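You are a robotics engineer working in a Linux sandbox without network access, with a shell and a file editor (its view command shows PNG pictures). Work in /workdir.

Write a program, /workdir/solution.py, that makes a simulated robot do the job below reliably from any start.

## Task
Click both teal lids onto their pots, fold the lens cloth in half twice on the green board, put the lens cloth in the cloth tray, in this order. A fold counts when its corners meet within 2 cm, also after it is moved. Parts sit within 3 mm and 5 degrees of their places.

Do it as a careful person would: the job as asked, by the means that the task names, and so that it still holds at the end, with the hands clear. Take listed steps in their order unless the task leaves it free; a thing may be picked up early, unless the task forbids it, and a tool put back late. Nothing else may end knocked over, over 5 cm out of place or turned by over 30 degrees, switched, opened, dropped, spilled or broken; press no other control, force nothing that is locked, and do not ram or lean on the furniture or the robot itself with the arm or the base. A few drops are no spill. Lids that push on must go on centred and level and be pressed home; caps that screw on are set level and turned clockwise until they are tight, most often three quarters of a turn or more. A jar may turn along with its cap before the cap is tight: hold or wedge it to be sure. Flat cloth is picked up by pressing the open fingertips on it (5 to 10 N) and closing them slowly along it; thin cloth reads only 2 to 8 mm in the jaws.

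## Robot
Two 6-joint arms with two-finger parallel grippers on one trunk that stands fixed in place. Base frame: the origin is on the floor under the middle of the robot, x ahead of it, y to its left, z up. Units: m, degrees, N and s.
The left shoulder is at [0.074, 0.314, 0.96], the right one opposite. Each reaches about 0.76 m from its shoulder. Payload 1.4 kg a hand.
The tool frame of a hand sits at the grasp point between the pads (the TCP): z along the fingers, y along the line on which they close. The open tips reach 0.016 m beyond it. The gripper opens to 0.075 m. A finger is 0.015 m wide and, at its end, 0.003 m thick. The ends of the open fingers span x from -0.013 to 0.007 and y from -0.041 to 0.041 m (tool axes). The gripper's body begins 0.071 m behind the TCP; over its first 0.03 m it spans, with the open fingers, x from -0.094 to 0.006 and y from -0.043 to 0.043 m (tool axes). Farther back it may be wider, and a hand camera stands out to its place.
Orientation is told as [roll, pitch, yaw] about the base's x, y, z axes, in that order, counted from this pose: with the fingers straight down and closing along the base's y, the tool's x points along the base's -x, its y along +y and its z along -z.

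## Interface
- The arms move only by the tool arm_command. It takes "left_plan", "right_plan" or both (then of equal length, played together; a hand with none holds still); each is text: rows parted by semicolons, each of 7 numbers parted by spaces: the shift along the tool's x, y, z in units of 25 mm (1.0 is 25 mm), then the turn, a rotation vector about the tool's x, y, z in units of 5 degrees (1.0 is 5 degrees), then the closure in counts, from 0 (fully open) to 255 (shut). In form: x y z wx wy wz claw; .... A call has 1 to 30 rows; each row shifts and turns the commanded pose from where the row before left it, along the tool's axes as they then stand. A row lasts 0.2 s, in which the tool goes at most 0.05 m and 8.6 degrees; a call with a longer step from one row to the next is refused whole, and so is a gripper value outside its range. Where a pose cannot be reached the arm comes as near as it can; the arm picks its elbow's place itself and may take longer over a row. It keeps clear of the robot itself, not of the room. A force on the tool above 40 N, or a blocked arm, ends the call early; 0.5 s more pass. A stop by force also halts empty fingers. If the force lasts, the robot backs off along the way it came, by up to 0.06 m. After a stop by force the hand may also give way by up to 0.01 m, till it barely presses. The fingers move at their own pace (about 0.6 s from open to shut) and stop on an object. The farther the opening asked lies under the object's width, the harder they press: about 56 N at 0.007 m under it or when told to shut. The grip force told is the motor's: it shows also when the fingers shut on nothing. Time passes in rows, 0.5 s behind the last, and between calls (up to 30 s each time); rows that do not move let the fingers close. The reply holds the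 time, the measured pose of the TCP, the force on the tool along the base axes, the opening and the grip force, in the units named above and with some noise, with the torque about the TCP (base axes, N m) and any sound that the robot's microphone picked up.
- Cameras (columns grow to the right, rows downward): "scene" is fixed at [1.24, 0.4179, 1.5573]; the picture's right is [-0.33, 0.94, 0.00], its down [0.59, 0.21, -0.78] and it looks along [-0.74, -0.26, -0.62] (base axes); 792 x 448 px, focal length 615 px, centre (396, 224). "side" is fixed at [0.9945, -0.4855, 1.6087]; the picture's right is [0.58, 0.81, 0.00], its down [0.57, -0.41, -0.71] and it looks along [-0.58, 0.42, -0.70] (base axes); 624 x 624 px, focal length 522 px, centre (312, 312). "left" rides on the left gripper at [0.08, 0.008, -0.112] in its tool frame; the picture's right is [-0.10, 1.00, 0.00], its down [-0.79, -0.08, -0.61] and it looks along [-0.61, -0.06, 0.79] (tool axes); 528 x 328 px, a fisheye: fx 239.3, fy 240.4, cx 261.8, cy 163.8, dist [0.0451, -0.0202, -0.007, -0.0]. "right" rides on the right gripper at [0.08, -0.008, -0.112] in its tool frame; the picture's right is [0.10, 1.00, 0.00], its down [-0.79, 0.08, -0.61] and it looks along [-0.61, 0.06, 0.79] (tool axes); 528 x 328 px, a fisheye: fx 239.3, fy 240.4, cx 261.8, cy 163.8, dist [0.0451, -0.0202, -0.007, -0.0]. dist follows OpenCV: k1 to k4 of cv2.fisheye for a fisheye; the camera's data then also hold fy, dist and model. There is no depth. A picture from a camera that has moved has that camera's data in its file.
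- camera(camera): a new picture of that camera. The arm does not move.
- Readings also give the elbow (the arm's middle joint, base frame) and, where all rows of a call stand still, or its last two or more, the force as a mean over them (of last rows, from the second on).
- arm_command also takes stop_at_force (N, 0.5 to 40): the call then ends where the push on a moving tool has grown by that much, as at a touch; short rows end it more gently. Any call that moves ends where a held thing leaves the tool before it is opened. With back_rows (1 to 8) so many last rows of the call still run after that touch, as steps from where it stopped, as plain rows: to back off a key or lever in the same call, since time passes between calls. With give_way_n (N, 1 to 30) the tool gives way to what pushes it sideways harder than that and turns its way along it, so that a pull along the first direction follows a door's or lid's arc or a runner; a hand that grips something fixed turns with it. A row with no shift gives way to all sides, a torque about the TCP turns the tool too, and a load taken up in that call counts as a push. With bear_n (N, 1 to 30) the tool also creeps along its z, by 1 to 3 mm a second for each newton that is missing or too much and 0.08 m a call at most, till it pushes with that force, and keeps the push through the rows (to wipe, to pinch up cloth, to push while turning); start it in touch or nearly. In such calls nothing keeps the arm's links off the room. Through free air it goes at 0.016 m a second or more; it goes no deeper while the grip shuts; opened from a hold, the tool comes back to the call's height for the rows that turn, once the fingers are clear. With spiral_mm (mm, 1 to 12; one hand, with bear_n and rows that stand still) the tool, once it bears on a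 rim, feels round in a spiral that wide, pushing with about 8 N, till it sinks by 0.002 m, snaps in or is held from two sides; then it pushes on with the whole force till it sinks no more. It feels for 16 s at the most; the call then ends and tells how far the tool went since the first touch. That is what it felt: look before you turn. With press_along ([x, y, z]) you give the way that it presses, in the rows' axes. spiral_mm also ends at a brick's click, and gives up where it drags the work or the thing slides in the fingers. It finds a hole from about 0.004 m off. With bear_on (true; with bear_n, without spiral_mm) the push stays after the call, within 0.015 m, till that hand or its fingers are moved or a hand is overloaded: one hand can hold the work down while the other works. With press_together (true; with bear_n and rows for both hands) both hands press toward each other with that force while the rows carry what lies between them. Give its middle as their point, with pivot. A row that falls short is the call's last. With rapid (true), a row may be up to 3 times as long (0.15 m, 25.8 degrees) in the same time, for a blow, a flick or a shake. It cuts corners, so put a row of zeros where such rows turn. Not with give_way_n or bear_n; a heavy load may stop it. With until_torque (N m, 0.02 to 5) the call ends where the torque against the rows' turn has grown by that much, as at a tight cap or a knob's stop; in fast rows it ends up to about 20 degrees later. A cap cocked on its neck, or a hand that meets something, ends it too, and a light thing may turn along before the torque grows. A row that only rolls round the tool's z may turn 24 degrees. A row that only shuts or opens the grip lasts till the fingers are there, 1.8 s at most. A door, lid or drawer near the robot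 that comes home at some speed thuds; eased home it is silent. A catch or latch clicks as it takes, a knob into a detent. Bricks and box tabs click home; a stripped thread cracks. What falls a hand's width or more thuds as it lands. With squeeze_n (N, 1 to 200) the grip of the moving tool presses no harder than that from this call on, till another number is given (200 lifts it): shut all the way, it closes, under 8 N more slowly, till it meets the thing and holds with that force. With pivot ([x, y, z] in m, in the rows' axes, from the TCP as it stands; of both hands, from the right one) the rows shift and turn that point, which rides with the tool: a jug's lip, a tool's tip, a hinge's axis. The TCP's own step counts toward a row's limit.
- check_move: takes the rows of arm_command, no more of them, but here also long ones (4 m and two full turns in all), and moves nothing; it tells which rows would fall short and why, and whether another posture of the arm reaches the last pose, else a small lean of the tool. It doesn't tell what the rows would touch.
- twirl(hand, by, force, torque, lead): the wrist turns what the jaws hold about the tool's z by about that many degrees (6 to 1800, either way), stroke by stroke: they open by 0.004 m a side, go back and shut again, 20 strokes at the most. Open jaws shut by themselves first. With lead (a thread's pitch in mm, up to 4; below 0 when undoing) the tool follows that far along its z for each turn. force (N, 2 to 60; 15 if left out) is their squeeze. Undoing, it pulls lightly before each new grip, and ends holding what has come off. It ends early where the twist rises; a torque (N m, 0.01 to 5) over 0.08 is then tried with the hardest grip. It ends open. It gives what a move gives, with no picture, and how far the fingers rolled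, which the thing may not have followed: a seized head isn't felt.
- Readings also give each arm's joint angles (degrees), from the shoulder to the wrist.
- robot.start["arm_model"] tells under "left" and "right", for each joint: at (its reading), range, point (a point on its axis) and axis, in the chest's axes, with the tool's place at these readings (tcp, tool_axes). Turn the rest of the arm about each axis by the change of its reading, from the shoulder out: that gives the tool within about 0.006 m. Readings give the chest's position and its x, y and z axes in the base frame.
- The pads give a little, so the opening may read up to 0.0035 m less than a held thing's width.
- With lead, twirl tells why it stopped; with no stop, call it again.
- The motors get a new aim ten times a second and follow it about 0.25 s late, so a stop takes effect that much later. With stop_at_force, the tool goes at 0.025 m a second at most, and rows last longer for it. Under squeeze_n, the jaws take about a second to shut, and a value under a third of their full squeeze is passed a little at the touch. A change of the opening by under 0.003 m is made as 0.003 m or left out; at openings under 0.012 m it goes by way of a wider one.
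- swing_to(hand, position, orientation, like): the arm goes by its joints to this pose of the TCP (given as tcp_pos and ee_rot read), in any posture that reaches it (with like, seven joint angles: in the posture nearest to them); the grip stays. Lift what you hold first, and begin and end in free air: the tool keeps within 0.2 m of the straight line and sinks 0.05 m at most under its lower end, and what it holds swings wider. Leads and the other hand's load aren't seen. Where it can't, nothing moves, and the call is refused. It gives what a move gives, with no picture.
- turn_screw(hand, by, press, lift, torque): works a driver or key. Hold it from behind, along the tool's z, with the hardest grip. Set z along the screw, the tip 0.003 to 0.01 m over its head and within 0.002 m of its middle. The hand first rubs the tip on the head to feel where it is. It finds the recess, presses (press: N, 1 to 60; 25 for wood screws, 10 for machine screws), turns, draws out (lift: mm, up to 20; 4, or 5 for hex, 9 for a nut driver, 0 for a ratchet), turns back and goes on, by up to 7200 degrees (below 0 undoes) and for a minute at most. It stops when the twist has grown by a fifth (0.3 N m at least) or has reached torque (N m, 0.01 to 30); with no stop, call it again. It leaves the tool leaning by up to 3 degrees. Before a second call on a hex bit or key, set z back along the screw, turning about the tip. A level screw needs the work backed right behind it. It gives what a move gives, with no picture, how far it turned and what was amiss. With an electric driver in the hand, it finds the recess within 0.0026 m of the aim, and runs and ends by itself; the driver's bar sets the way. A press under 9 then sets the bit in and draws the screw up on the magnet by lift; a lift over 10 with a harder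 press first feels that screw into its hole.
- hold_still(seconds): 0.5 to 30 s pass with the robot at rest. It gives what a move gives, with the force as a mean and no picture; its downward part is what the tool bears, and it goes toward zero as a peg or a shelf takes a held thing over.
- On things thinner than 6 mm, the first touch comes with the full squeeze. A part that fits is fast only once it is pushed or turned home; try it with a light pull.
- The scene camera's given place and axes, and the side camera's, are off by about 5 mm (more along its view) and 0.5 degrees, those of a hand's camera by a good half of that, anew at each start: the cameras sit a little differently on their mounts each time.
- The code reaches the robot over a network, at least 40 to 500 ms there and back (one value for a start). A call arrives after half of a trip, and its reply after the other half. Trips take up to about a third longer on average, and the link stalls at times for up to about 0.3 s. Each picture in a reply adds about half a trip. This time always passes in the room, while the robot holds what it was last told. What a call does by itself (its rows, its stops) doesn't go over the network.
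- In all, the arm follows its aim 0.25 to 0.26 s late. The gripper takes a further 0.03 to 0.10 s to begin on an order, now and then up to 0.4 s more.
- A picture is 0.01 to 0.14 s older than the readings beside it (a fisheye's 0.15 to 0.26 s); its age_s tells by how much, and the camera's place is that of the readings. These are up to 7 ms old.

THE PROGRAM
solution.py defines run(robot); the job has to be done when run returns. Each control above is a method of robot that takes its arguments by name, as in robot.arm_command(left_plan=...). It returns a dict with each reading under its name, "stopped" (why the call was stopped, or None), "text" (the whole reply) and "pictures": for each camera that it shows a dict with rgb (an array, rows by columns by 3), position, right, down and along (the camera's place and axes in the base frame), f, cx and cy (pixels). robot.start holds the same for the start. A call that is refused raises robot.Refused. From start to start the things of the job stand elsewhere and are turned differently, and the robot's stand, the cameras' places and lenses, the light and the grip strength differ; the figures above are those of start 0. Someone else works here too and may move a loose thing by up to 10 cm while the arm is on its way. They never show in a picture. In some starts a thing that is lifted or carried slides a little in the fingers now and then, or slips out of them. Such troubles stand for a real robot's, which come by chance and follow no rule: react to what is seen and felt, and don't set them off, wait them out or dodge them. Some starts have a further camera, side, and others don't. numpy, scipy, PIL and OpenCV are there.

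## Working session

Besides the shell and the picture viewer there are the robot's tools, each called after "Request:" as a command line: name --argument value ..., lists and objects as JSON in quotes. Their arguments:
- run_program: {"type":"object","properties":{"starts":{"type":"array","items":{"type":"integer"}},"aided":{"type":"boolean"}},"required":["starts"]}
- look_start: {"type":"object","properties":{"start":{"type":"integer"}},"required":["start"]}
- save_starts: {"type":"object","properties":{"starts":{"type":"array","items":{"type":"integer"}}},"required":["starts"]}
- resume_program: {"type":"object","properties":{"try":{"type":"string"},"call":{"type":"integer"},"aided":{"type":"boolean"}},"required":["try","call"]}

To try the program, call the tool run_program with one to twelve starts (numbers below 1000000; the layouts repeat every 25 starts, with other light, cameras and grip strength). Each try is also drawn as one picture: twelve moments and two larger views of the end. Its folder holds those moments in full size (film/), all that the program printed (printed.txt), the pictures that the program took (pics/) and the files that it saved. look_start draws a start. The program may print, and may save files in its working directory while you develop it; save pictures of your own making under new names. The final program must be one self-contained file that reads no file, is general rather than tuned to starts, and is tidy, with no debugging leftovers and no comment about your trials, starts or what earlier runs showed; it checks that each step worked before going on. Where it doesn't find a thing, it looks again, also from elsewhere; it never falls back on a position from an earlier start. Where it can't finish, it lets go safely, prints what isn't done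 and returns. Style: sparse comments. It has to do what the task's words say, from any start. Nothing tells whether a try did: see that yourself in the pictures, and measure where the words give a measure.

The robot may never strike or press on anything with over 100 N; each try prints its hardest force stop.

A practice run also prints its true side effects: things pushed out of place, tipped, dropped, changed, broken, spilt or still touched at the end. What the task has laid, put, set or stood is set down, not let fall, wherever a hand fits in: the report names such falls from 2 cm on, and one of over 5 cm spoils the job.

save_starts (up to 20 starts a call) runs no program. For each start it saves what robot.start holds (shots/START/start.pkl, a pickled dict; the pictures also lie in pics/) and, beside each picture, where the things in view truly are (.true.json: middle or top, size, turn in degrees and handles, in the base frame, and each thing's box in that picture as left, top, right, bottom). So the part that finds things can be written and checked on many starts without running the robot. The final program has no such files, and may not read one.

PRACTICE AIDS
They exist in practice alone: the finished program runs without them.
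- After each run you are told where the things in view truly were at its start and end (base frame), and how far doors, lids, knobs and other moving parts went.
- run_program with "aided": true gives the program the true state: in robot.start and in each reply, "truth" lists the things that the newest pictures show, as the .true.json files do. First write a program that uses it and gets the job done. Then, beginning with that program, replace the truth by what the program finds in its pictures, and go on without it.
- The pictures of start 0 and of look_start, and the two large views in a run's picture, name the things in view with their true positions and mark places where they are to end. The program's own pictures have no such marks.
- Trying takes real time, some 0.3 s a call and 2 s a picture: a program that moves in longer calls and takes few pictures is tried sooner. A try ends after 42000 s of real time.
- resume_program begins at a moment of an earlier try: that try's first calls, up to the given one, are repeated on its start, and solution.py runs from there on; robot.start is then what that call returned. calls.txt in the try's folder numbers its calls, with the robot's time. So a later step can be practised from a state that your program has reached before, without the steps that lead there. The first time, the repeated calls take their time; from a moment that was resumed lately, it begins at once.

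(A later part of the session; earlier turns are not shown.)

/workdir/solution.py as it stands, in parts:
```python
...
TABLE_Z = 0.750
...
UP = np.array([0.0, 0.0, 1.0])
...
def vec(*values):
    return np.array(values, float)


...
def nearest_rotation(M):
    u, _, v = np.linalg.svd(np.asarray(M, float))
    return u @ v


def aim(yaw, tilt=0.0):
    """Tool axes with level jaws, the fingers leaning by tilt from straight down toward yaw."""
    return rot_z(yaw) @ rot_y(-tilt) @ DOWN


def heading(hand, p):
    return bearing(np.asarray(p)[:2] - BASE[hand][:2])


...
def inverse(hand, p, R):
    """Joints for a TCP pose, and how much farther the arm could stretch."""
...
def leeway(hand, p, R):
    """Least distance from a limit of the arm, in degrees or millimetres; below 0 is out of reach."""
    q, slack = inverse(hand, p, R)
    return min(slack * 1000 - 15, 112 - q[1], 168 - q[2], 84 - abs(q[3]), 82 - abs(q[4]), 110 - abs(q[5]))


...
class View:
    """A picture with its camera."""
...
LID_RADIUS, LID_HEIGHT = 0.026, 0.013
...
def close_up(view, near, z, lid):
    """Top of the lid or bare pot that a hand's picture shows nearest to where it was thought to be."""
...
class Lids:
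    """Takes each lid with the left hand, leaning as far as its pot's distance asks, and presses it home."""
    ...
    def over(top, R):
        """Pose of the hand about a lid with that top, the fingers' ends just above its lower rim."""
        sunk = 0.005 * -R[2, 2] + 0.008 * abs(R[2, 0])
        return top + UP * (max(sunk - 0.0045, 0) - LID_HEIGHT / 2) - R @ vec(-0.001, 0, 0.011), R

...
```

View /workdir/dev/s_k.png

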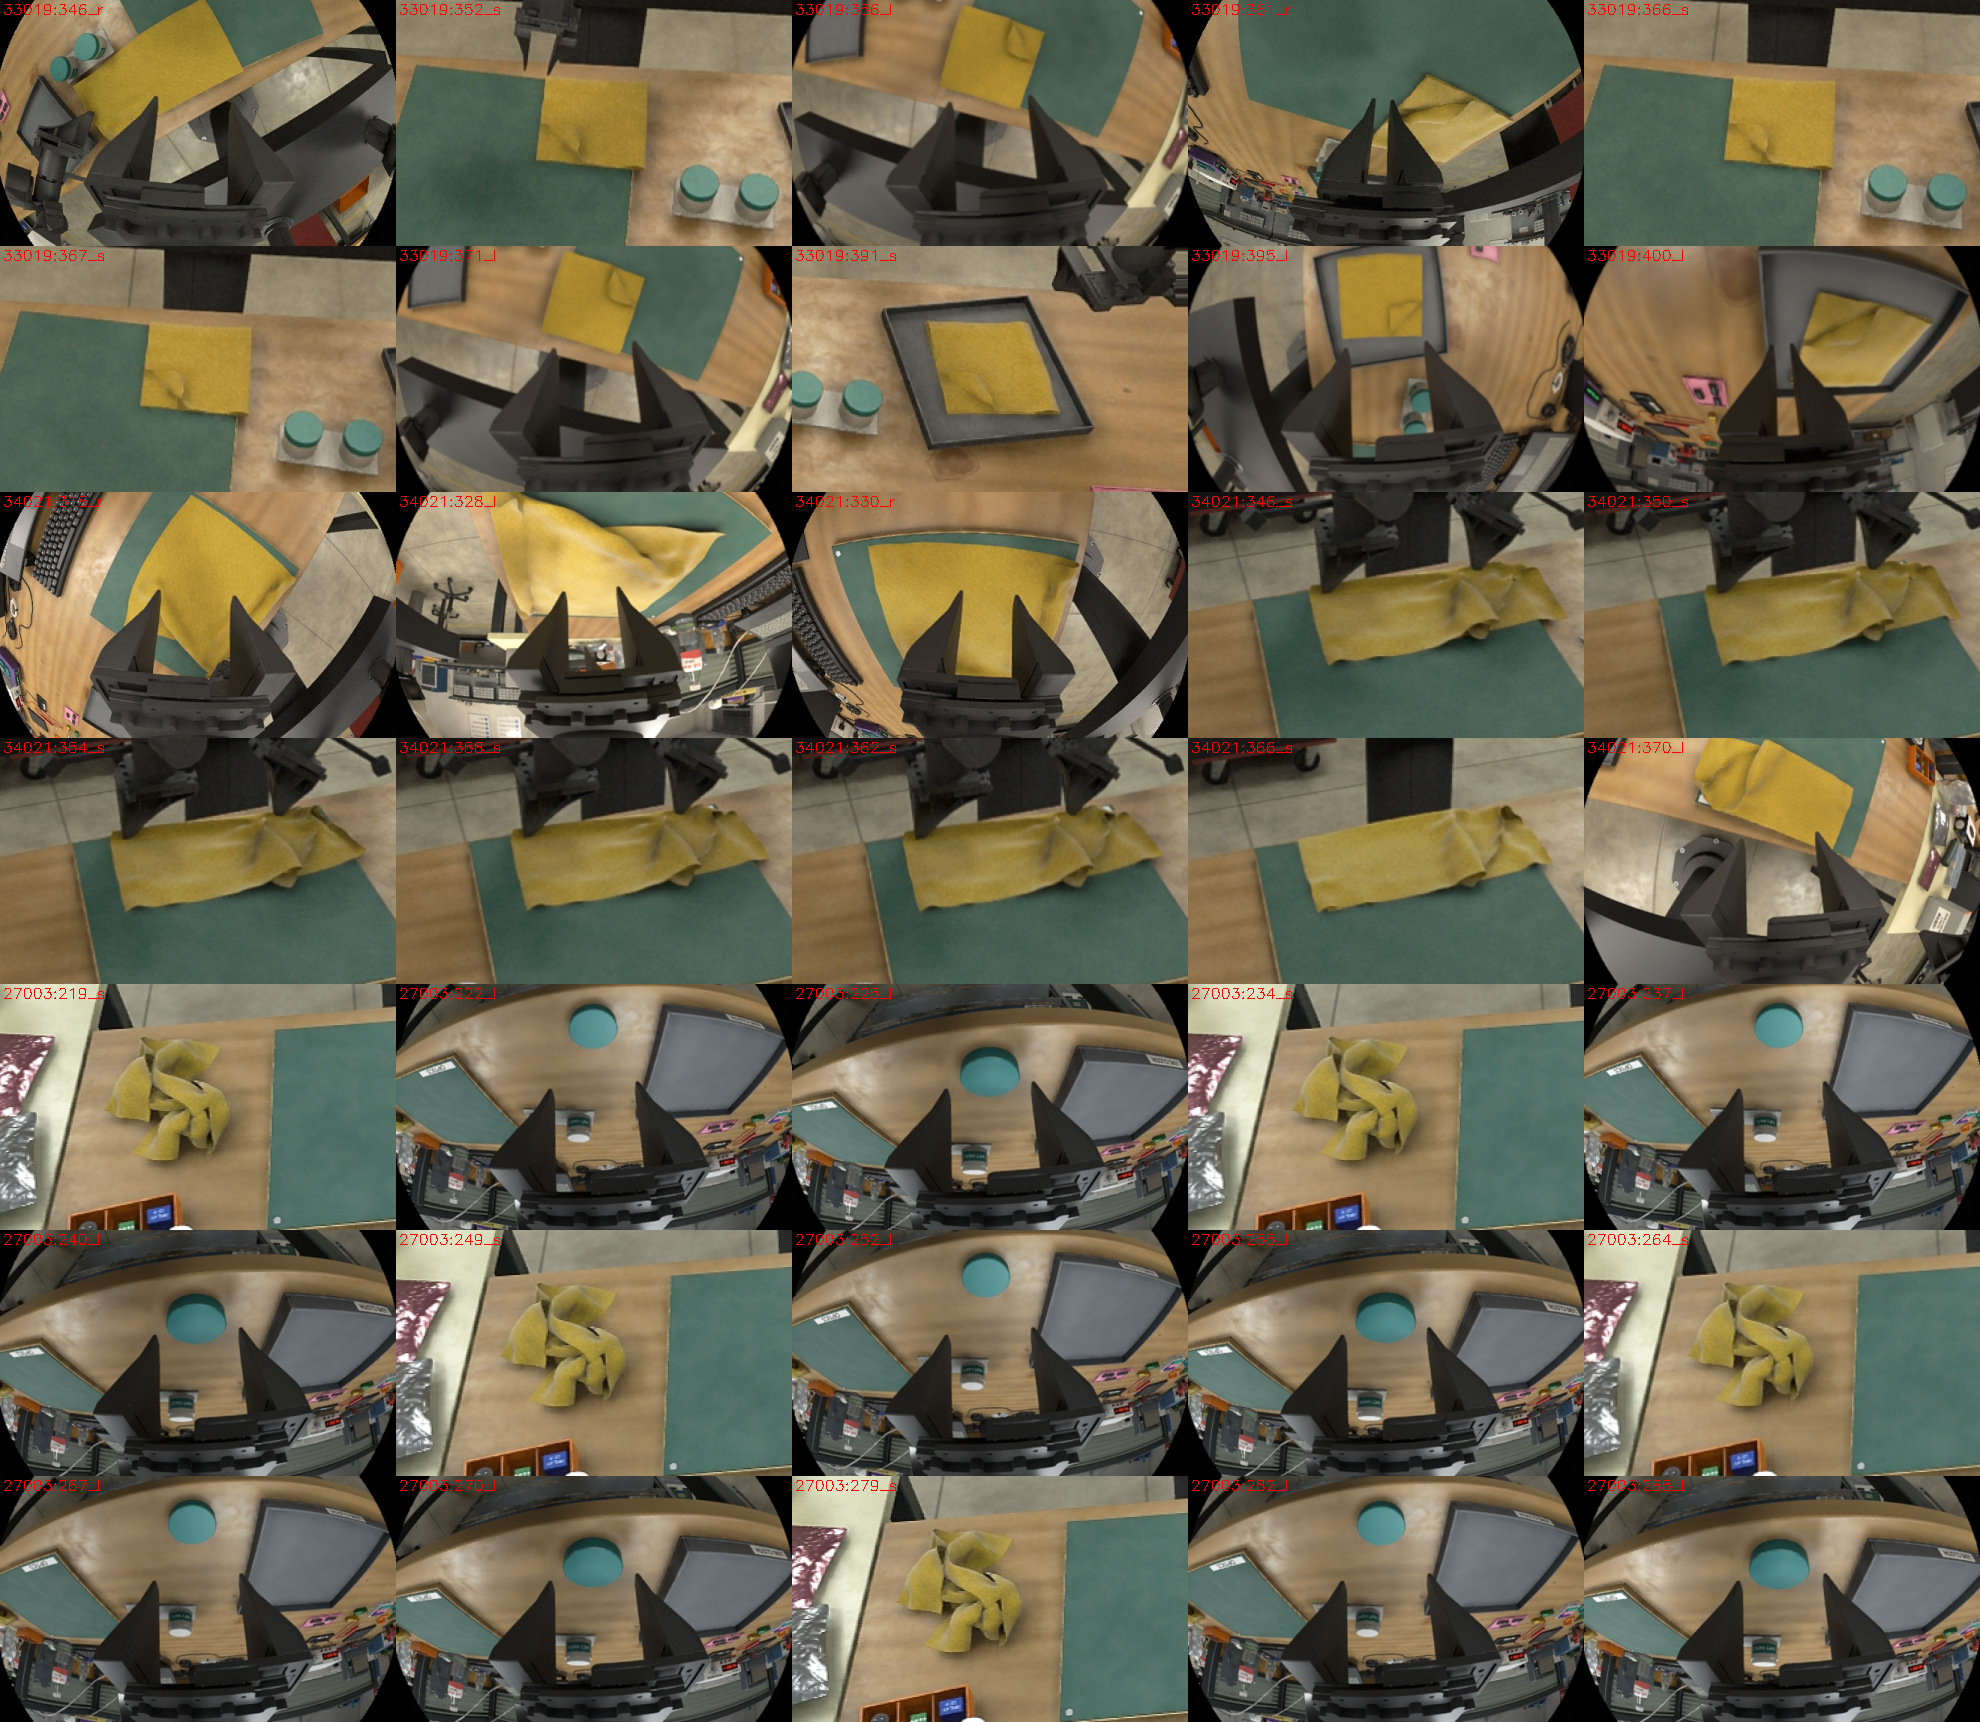

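```bash
cd /workdir; python3 - <<'E'
import json,cv2,numpy as np
from solution import *
def load(f):
    j=json.load(open(f+'.json')); j['rgb']=cv2.imread(f+'.png')[...,::-1]; return View(j)
own=np.transpose([[-.10,1,0],[-.79,-.08,-.61],[-.61,-.06,.79]]); own=nearest_rotation(own)
top=vec(.294,.294,TABLE_Z+LID_HEIGHT)
for n in (222,225):
    V=load(f'runs/191_start27003/pics/{n}_left'); R=V.R@own.T; p=V.p-R@vec(.08,.008,-.112); print(n,p.round(3),R[:,2].round(2),R[:,1].round(2),close_up(V,top[:2],top[2],lid=True))
print('want',Lids.over(top+.02*UP,aim(heading('left',top),20))[0].round(3))
for tilt in (20,10,0):
    for tw in (0,30,-30,60,-60,90,-90):
        p,R=Lids.over(top,aim(heading('left',top)+tw,tilt)); print(tilt,tw,[round(float(leeway('left',p+UP*r,R)),1) for r in (0,.08)],np.round(inverse('left',p,R)[0]))
E
sed -n 195,216p runs/191_start27003/calls.txt | tr '\n' ';'; grep -n "^def leeway" -A12 solution.py; ls runs/191_start27003/pics | grep png | sort -n | head -32 | tr '\n' ' '
```

```text
222 [0.298 0.294 0.848] [ 0.33  0.02 -0.94] [0.   1.   0.02] [0.29366829 0.30019918 0.75964711]
225 [0.291 0.295 0.785] [ 0.32  0.03 -0.95] [0.   1.   0.03] [0.29549598 0.29789846 0.75933504]
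want [0.289 0.294 0.789]
20 0 [14.0, 22.9] [ -1.   7. 154.  -1.  -0.   0.]
20 30 [15.6, 24.4] [ -4.   8. 152.   3.  11. -31.]
20 -30 [15.6, 24.4] [  1.   8. 152.   3. -11.  31.]
20 60 [19.9, 28.4] [ -6.  10. 148.  13.  18. -63.]
20 -60 [19.9, 28.4] [  3.  10. 148.  13. -18.  63.]
20 90 [14.7, 14.7] [ -6.  14. 142.  25.  20. -95.]
20 -90 [14.7, 14.7] [  4.  14. 142.  25. -20.  95.]
10 0 [24.5, 32.4] [ -1.  14. 144.  13.  -0.   0.]
10 30 [24.5, 32.5] [ -0.  14. 144.  14.   5. -28.]
10 -30 [24.5, 32.5] [ -3.  14. 144.  14.  -5.  28.]
10 60 [24.6, 32.6] [  1.  14. 143.  18.   8. -57.]
10 -60 [24.6, 32.6] [ -4.  14. 143.  18.  -8.  57.]
10 90 [22.9, 22.9] [  1.  14. 143.  23.  10. -87.]
10 -90 [22.9, 22.9] [ -4.  14. 143.  23. -10.  87.]
0 0 [35.1, 39.3] [ -1.  22. 133.  25.   0.  -0.]
0 30 [33.9, 39.5] [  3.  21. 134.  25.   0. -25.]
0 -30 [33.9, 39.5] [ -6.  21. 134.  25.   0.  25.]
0 60 [30.4, 37.5] [  7.  19. 138.  23.   0. -52.]
0 -60 [30.4, 37.5] [-10.  19. 138.  23.   0.  52.]
0 90 [25.4, 30.4] [  9.  16. 143.  22.   0. -80.]
0 -90 [25.4, 30.4] [-12.  16. 143.  22.   0.  80.]
195 244.2 s camera;196 245.8 s arm_command;197 247.1 s hold_still;198 247.3 s camera;199 248.2 s arm_command;200 249.1 s arm_command;201 249.9 s arm_command;202 252.6 s arm_command;203 254.2 s arm_command;204 255.4 s arm_command;205 256.9 s arm_command;206 257.0 s camera;207 259.2 s arm_command;208 260.5 s hold_still;209 260.6 s camera;210 262.4 s arm_command;211 263.8 s hold_still;212 263.9 s camera;213 264.8 s arm_command;214 265.6 s arm_command;215 266.5 s arm_command;216 269.1 s arm_command;137:def leeway(hand, p, R):
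138-    """Least distance from a limit of the arm, in degrees or millimetres; below 0 is out of reach."""
139-    q, slack = inverse(hand, p, R)
140-    return min(slack * 1000 - 15, 112 - q[1], 168 - q[2], 84 - abs(q[3]), 82 - abs(q[4]), 110 - abs(q[5]))
141-
142-
143-def with_tip_at(p, R):
144-    return p - R @ TIP, R
145-
146-
147-def pushing(hand, p, R, force):
148-    """The pose to ask of the soft joints so that fingertips resting in this pose push with that force."""
149-    if not np.any(force):
000_left.png 000_right.png 000_scene.png 000_side.png 003_scene.png 007_right.png 010_right.png 014_right.png 018_right.png 021_right.png 025_right.png 030_left.png 033_left.png 037_left.png 041_left.png 044_left.png 048_left.png 050_scene.png 051_side.png 053_scene.png 056_left.png 060_left.png 065_left.png 068_left.png 072_left.png 081_left.png 128_scene.png 131_left.png 134_left.png 144_scene.png 147_left.png 150_left.png 
```

View /workdir/runs/191_start27003/film.png

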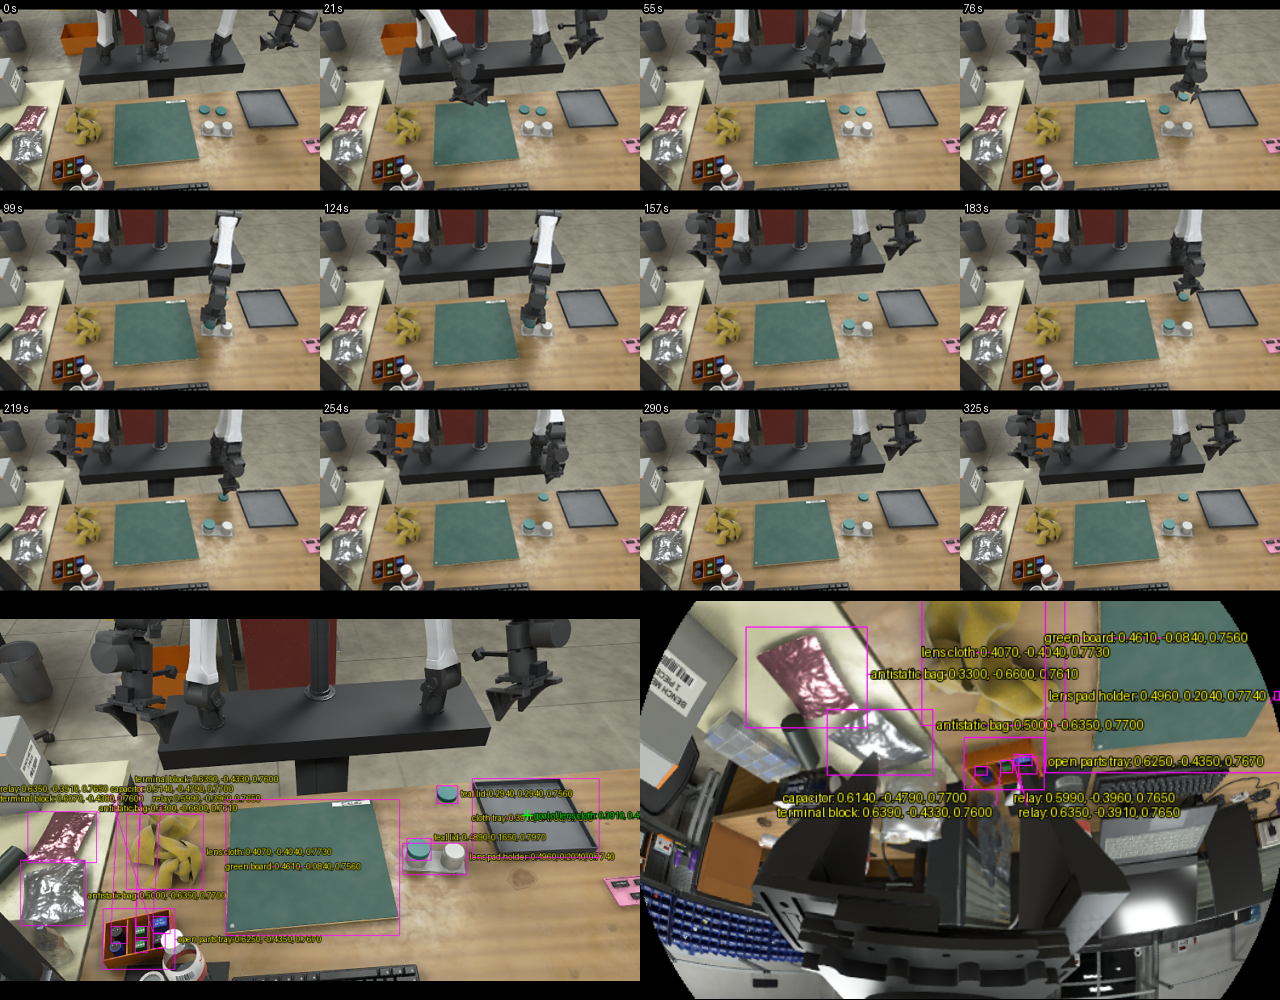

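```bash
cd /workdir; cmp solution.py dev/final_191.py && echo same; wc solution.py; python -m py_compile solution.py && echo compiles; ls -lt | head -15; ls -lt dev | head -15
```

```text
same
 1830 10688 87047 solution.py
compiles
total 124
drwxr-xr-x   2 agent agent  4096 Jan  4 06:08 __pycache__
drwxr-xr-x   5 agent agent  4096 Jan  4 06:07 dev
-rw-r--r--   1 agent agent 87047 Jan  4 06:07 solution.py
drwxr-xr-x 393 agent agent 16384 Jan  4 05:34 runs
drwxr-xr-x  42 agent agent  4096 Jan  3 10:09 shots
drwxr-xr-x   2 agent agent  4096 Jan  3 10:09 pics
drwxr-xr-x   3 agent agent  4096 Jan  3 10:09 start0
total 78452
-rw-r--r-- 1 agent agent  4724370 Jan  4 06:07 s_k.png
-rw-r--r-- 1 agent agent      899 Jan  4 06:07 sheet6.py
-rw-r--r-- 1 agent agent    87047 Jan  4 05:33 final_191.py
-rw-r--r-- 1 agent agent     1066 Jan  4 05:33 ed.py
-rw-r--r-- 1 agent agent     1905 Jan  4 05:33 t_cf.py
-rw-r--r-- 1 agent agent  4814133 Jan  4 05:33 s_j.png
-rw-r--r-- 1 agent agent    87061 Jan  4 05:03 final_190.py
-rw-r--r-- 1 agent agent      411 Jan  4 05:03 t_lb.py
drwxr-xr-x 2 agent agent     4096 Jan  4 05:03 src
-rw-r--r-- 1 agent agent  2625536 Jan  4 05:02 s_i.png
-rw-r--r-- 1 agent agent  5274724 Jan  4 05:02 grips.pkl
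-rw-r--r-- 1 agent agent     1206 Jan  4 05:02 left_behind.py
-rw-r--r-- 1 agent agent  3301577 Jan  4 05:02 s_h.png
-rw-r--r-- 1 agent agent     1157 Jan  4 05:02 sheet5.py
```

```bash
cd /workdir; ls runs/191_start23020 | head; f=$(ls runs/191_start23020/*.py 2>/dev/null | head -1); [ -n "$f" ] && diff "$f" solution.py; echo "--- file access / leftovers"; grep -nE "open\(|imwrite|imread|pickle|np\.save|np\.load|truth|DEBUG|\.save\(" solution.py; echo "--- imports"; grep -nE "^(import|from) " solution.py; echo "--- prints"; grep -n "print(" solution.py; echo "--- comments"; grep -n "#" solution.py | head -40; python -m pyflakes solution.py 2>&1 | head; echo "--- tail"; tail -95 solution.py
```

```text
calls.txt
film
film.png
pics
printed.txt
solution.py
1540,1541d1539
<                 if self.arms.reply["time"] > 470:
<                     break
--- file access / leftovers
--- imports
2:import re
3:from contextlib import suppress
4:from itertools import combinations, islice
6:import cv2
7:import numpy as np
8:from scipy import ndimage
9:from scipy.optimize import least_squares
10:from scipy.spatial.transform import Rotation
--- prints
982:            print("A lid was pressed as hard as is safe, but no click was heard.")
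1538:                print(f"Beginning the cloth anew: {trouble}.")
1820:        print(f"Done: {to_do.pop(0)}.")
1823:        print(f"Done: {to_do.pop(0)}.")
1825:        print(f"Stopped because {trouble}. Not done: {'; '.join(to_do)}.")
--- comments
15:# Sizes of the bench and of the things on it, in metres.
20:# The arm's geometry; the fingertips are given in the tool frame.
26:STIFFNESS = np.array([80, 80, 80, 10, 10, 10])  # N m a radian
36:# ---------------------------------------------------------------- geometry
169:    # Joint offsets (degrees), sag (degrees a metre of lever), camera shift (mm), camera turn (degrees).
208:# ---------------------------------------------------------------- pictures
332:# ---------------------------------------------------------------- the robot
386:            # A picture is older than the readings beside it, so the soft arm has to come to rest first.
421:            # The way goes on past a pose out of reach, and after a loose fold has dropped out of the jaws.
433:            # The commanded pose is not told, so its estimate is drawn toward the readings.
532:# ---------------------------------------------------------------- the board and calibration
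623:# ---------------------------------------------------------------- finding lids, pots and the tray
773:# ---------------------------------------------------------------- putting the lids on
785:        self.held = None  # The middle of the lid's top, and its axes, in the tool frame.
997:# ---------------------------------------------------------------- seeing the cloth
1034:    # Pale yellow counts as cloth only beside full yellow.
1159:# ---------------------------------------------------------------- handling the cloth
1198:        self.held = {}  # For each hand that holds, its yaw less its pull.
1199:        self.slants = {}  # For a hand that has to keep out of the other's way, its tilt and roll.
1310:            # A thick bunch holds worse than a plain ridge.
1376:            # Cloth that lies mostly at the table's edge would slide off it.
1512:            # The lower of two loose layers still lies on the board, so the upper one is laid back.
1527:    free_corner = None  # The way, on the board, in which a corner is known to lie on top.
1542:    # ------------------------------------------------------------ spreading
1656:    # ------------------------------------------------------------ folding
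1676:        # Each further laying takes more of the curl that the spreading left out of the lower layer.
1750:        # Fingers that cannot lean over at the end lay the cloth out farther.
1762:    # ------------------------------------------------------------ putting away
1800:# ---------------------------------------------------------------- the job
python3.13: No module named pyflakes
--- tail
            raise Trouble("the cloth was drawn out of shape")
        self.flip(fold, *fold.local(arms.tip(hand)) - (0, 0.001))
        box = self.packet(fold.place((0, -SIDE / 4)), 0.016, 0.009)
        arms.park(hand)
        self.close_corners("right", box, BOARD_Z)

    def packet(self, near, slack, ragged, level=PILE_Z):
        box = Box(self.see("left", near, level).rim, self.board.yaw)
        if not box.is_like(SIDE / 2, slack, ragged):
            raise Trouble("the folded cloth is not square")
        return box

    def flip(self, fold, aside, reach):
        arms, hand = self.arms, "left"
        # Fingers that cannot lean over at the end lay the cloth out farther.
        reach -= 0.011 * (0.42 - rolled(at(fold.place((aside, -reach)), BOARD_Z + 0.02), fold.yaw, -25, self.TILT)[1][2, 1])
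        path = [rolled(at(fold.place((aside, -y * reach)), BOARD_Z + z * reach), fold.yaw, roll, self.TILT) for y, z, roll in (
            (-0.84, 0.27, 20), (-0.55, 0.45, -3), (-0.22, 0.7, -12), (0.08, 0.85, -15),
            (0.38, 0.8, -20), (0.63, 0.6, -22), (0.85, 0.35, -25), (1, 0.15, -25))]
        self.check(arms.go(hand, *path, step=0.02, rest=1))
        arms.settle({hand: path[-1]}, 0.002, 2)
        p, R = arms.aimed(hand)
        arms.follow({hand: [(p - at(toward(fold.yaw + 90), -abs(R[2, 1])) * w / 2, R, w) for w in (0.01, 0.02, 0.03)]})
        del self.held[hand]
        arms.go(hand, (arms.aimed(hand)[0] - 0.04 * R[:, 2], R), rolled(arms.tip(hand) + 0.09 * UP, fold.yaw, 10, self.TILT), step=0.015)

    # ------------------------------------------------------------ putting away

    def take_packet(self):
        for aside in (-0.008, -0.018, 0.002):
            if self.take_faces(self.jutting(self.packet(self.shape.middle, 0.011, 0.0055))[0] + aside, 0.006):
                return
        raise Trouble("the fingers did not get under the cloth")

    def drag_in(self, tray):
        """Draw the cloth flat past the pots and over the rim; hung up, it would curl and fan out."""
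        arms, hand, board = self.arms, "left", self.board
        x = board.local(arms.tip(hand))[0]
        lane = min(x, self.lane() - 0.008)
        legs = [[(self.spot((x + lane) / 2, 0.19, 0.03), board.yaw + 15), (self.spot(lane, 0.23, 0.03), board.yaw + 10), (self.spot(lane, 0.3, 0.035), board.yaw)],
                [(at(tray.place((0, -0.12)), tray.floor + 0.05), tray.yaw), (at(tray.place((0, -0.04)), tray.floor + 0.045), tray.yaw)],
                [(at(tray.place((0, 0.04)), tray.floor + 0.035), tray.yaw), (at(tray.place((0, 0.075)), tray.floor + 0.025), tray.yaw)]]
        for leg, roll in zip(legs, (40, 40, 30)):
            self.check(arms.go(hand, *(rolled(p, yaw, roll, self.TILT) for p, yaw in leg), step=0.02, rest=1))
            arms.settle({hand: rolled(*leg[-1], roll, self.TILT)}, 0.003, 2)
        arms.grip({hand: 0.02}, 3)
        del self.held[hand]
        p, R = arms.aimed(hand)
        out = p - 0.03 * R[:, 2], R
        clear = leaning(hand, out[0] + 0.1 * UP, tray.yaw)
        arms.go(hand, out, (*between(out, clear, 0.4), 0.05), (*clear, FULL_WIDTH), step=0.012)

    def put_away(self):
        arms = self.arms
        tray = search(arms, "left", LEFT_PLACES[::-1], find_tray, "the cloth tray")
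        self.take_packet()
        self.drag_in(tray)
        box = self.packet(tray.centre, 0.016, 0.007, tray.floor + 0.006)
        arms.park("left")
        if tray.beyond(box.place(box.rim)).max() > 0.005:
            raise Trouble("the cloth is not wholly in the tray")
        self.close_corners("left", box, tray.floor)


# ---------------------------------------------------------------- the job

def prepare(arms):
    """Find the board, and learn from its edge where the hands and the cameras truly are."""
    arms.park(*HANDS)
    board = search(arms, "right", RIGHT_PLACES[1::-1], rough_board, "the green board")
    for _ in range(3):
        board, agreed = calibrate(arms, board)
        if agreed:
            break
    return board


def run(robot):
    arms, work = Arms(robot), None
    to_do = ["clicking both lids onto their pots", "folding the cloth twice and laying it in its tray"]
    try:
        board = prepare(arms)
        work = Lids(arms, board)
        work.run()
        print(f"Done: {to_do.pop(0)}.")
        work = Cloth(arms, board, work.pressed)
        work.run()
        print(f"Done: {to_do.pop(0)}.")
    except (Trouble, robot.Refused) as trouble:
        print(f"Stopped because {trouble}. Not done: {'; '.join(to_do)}.")
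        with suppress(Trouble, robot.Refused):
            if work:
                work.set_down()
    with suppress(robot.Refused):
        arms.park(*HANDS)
```

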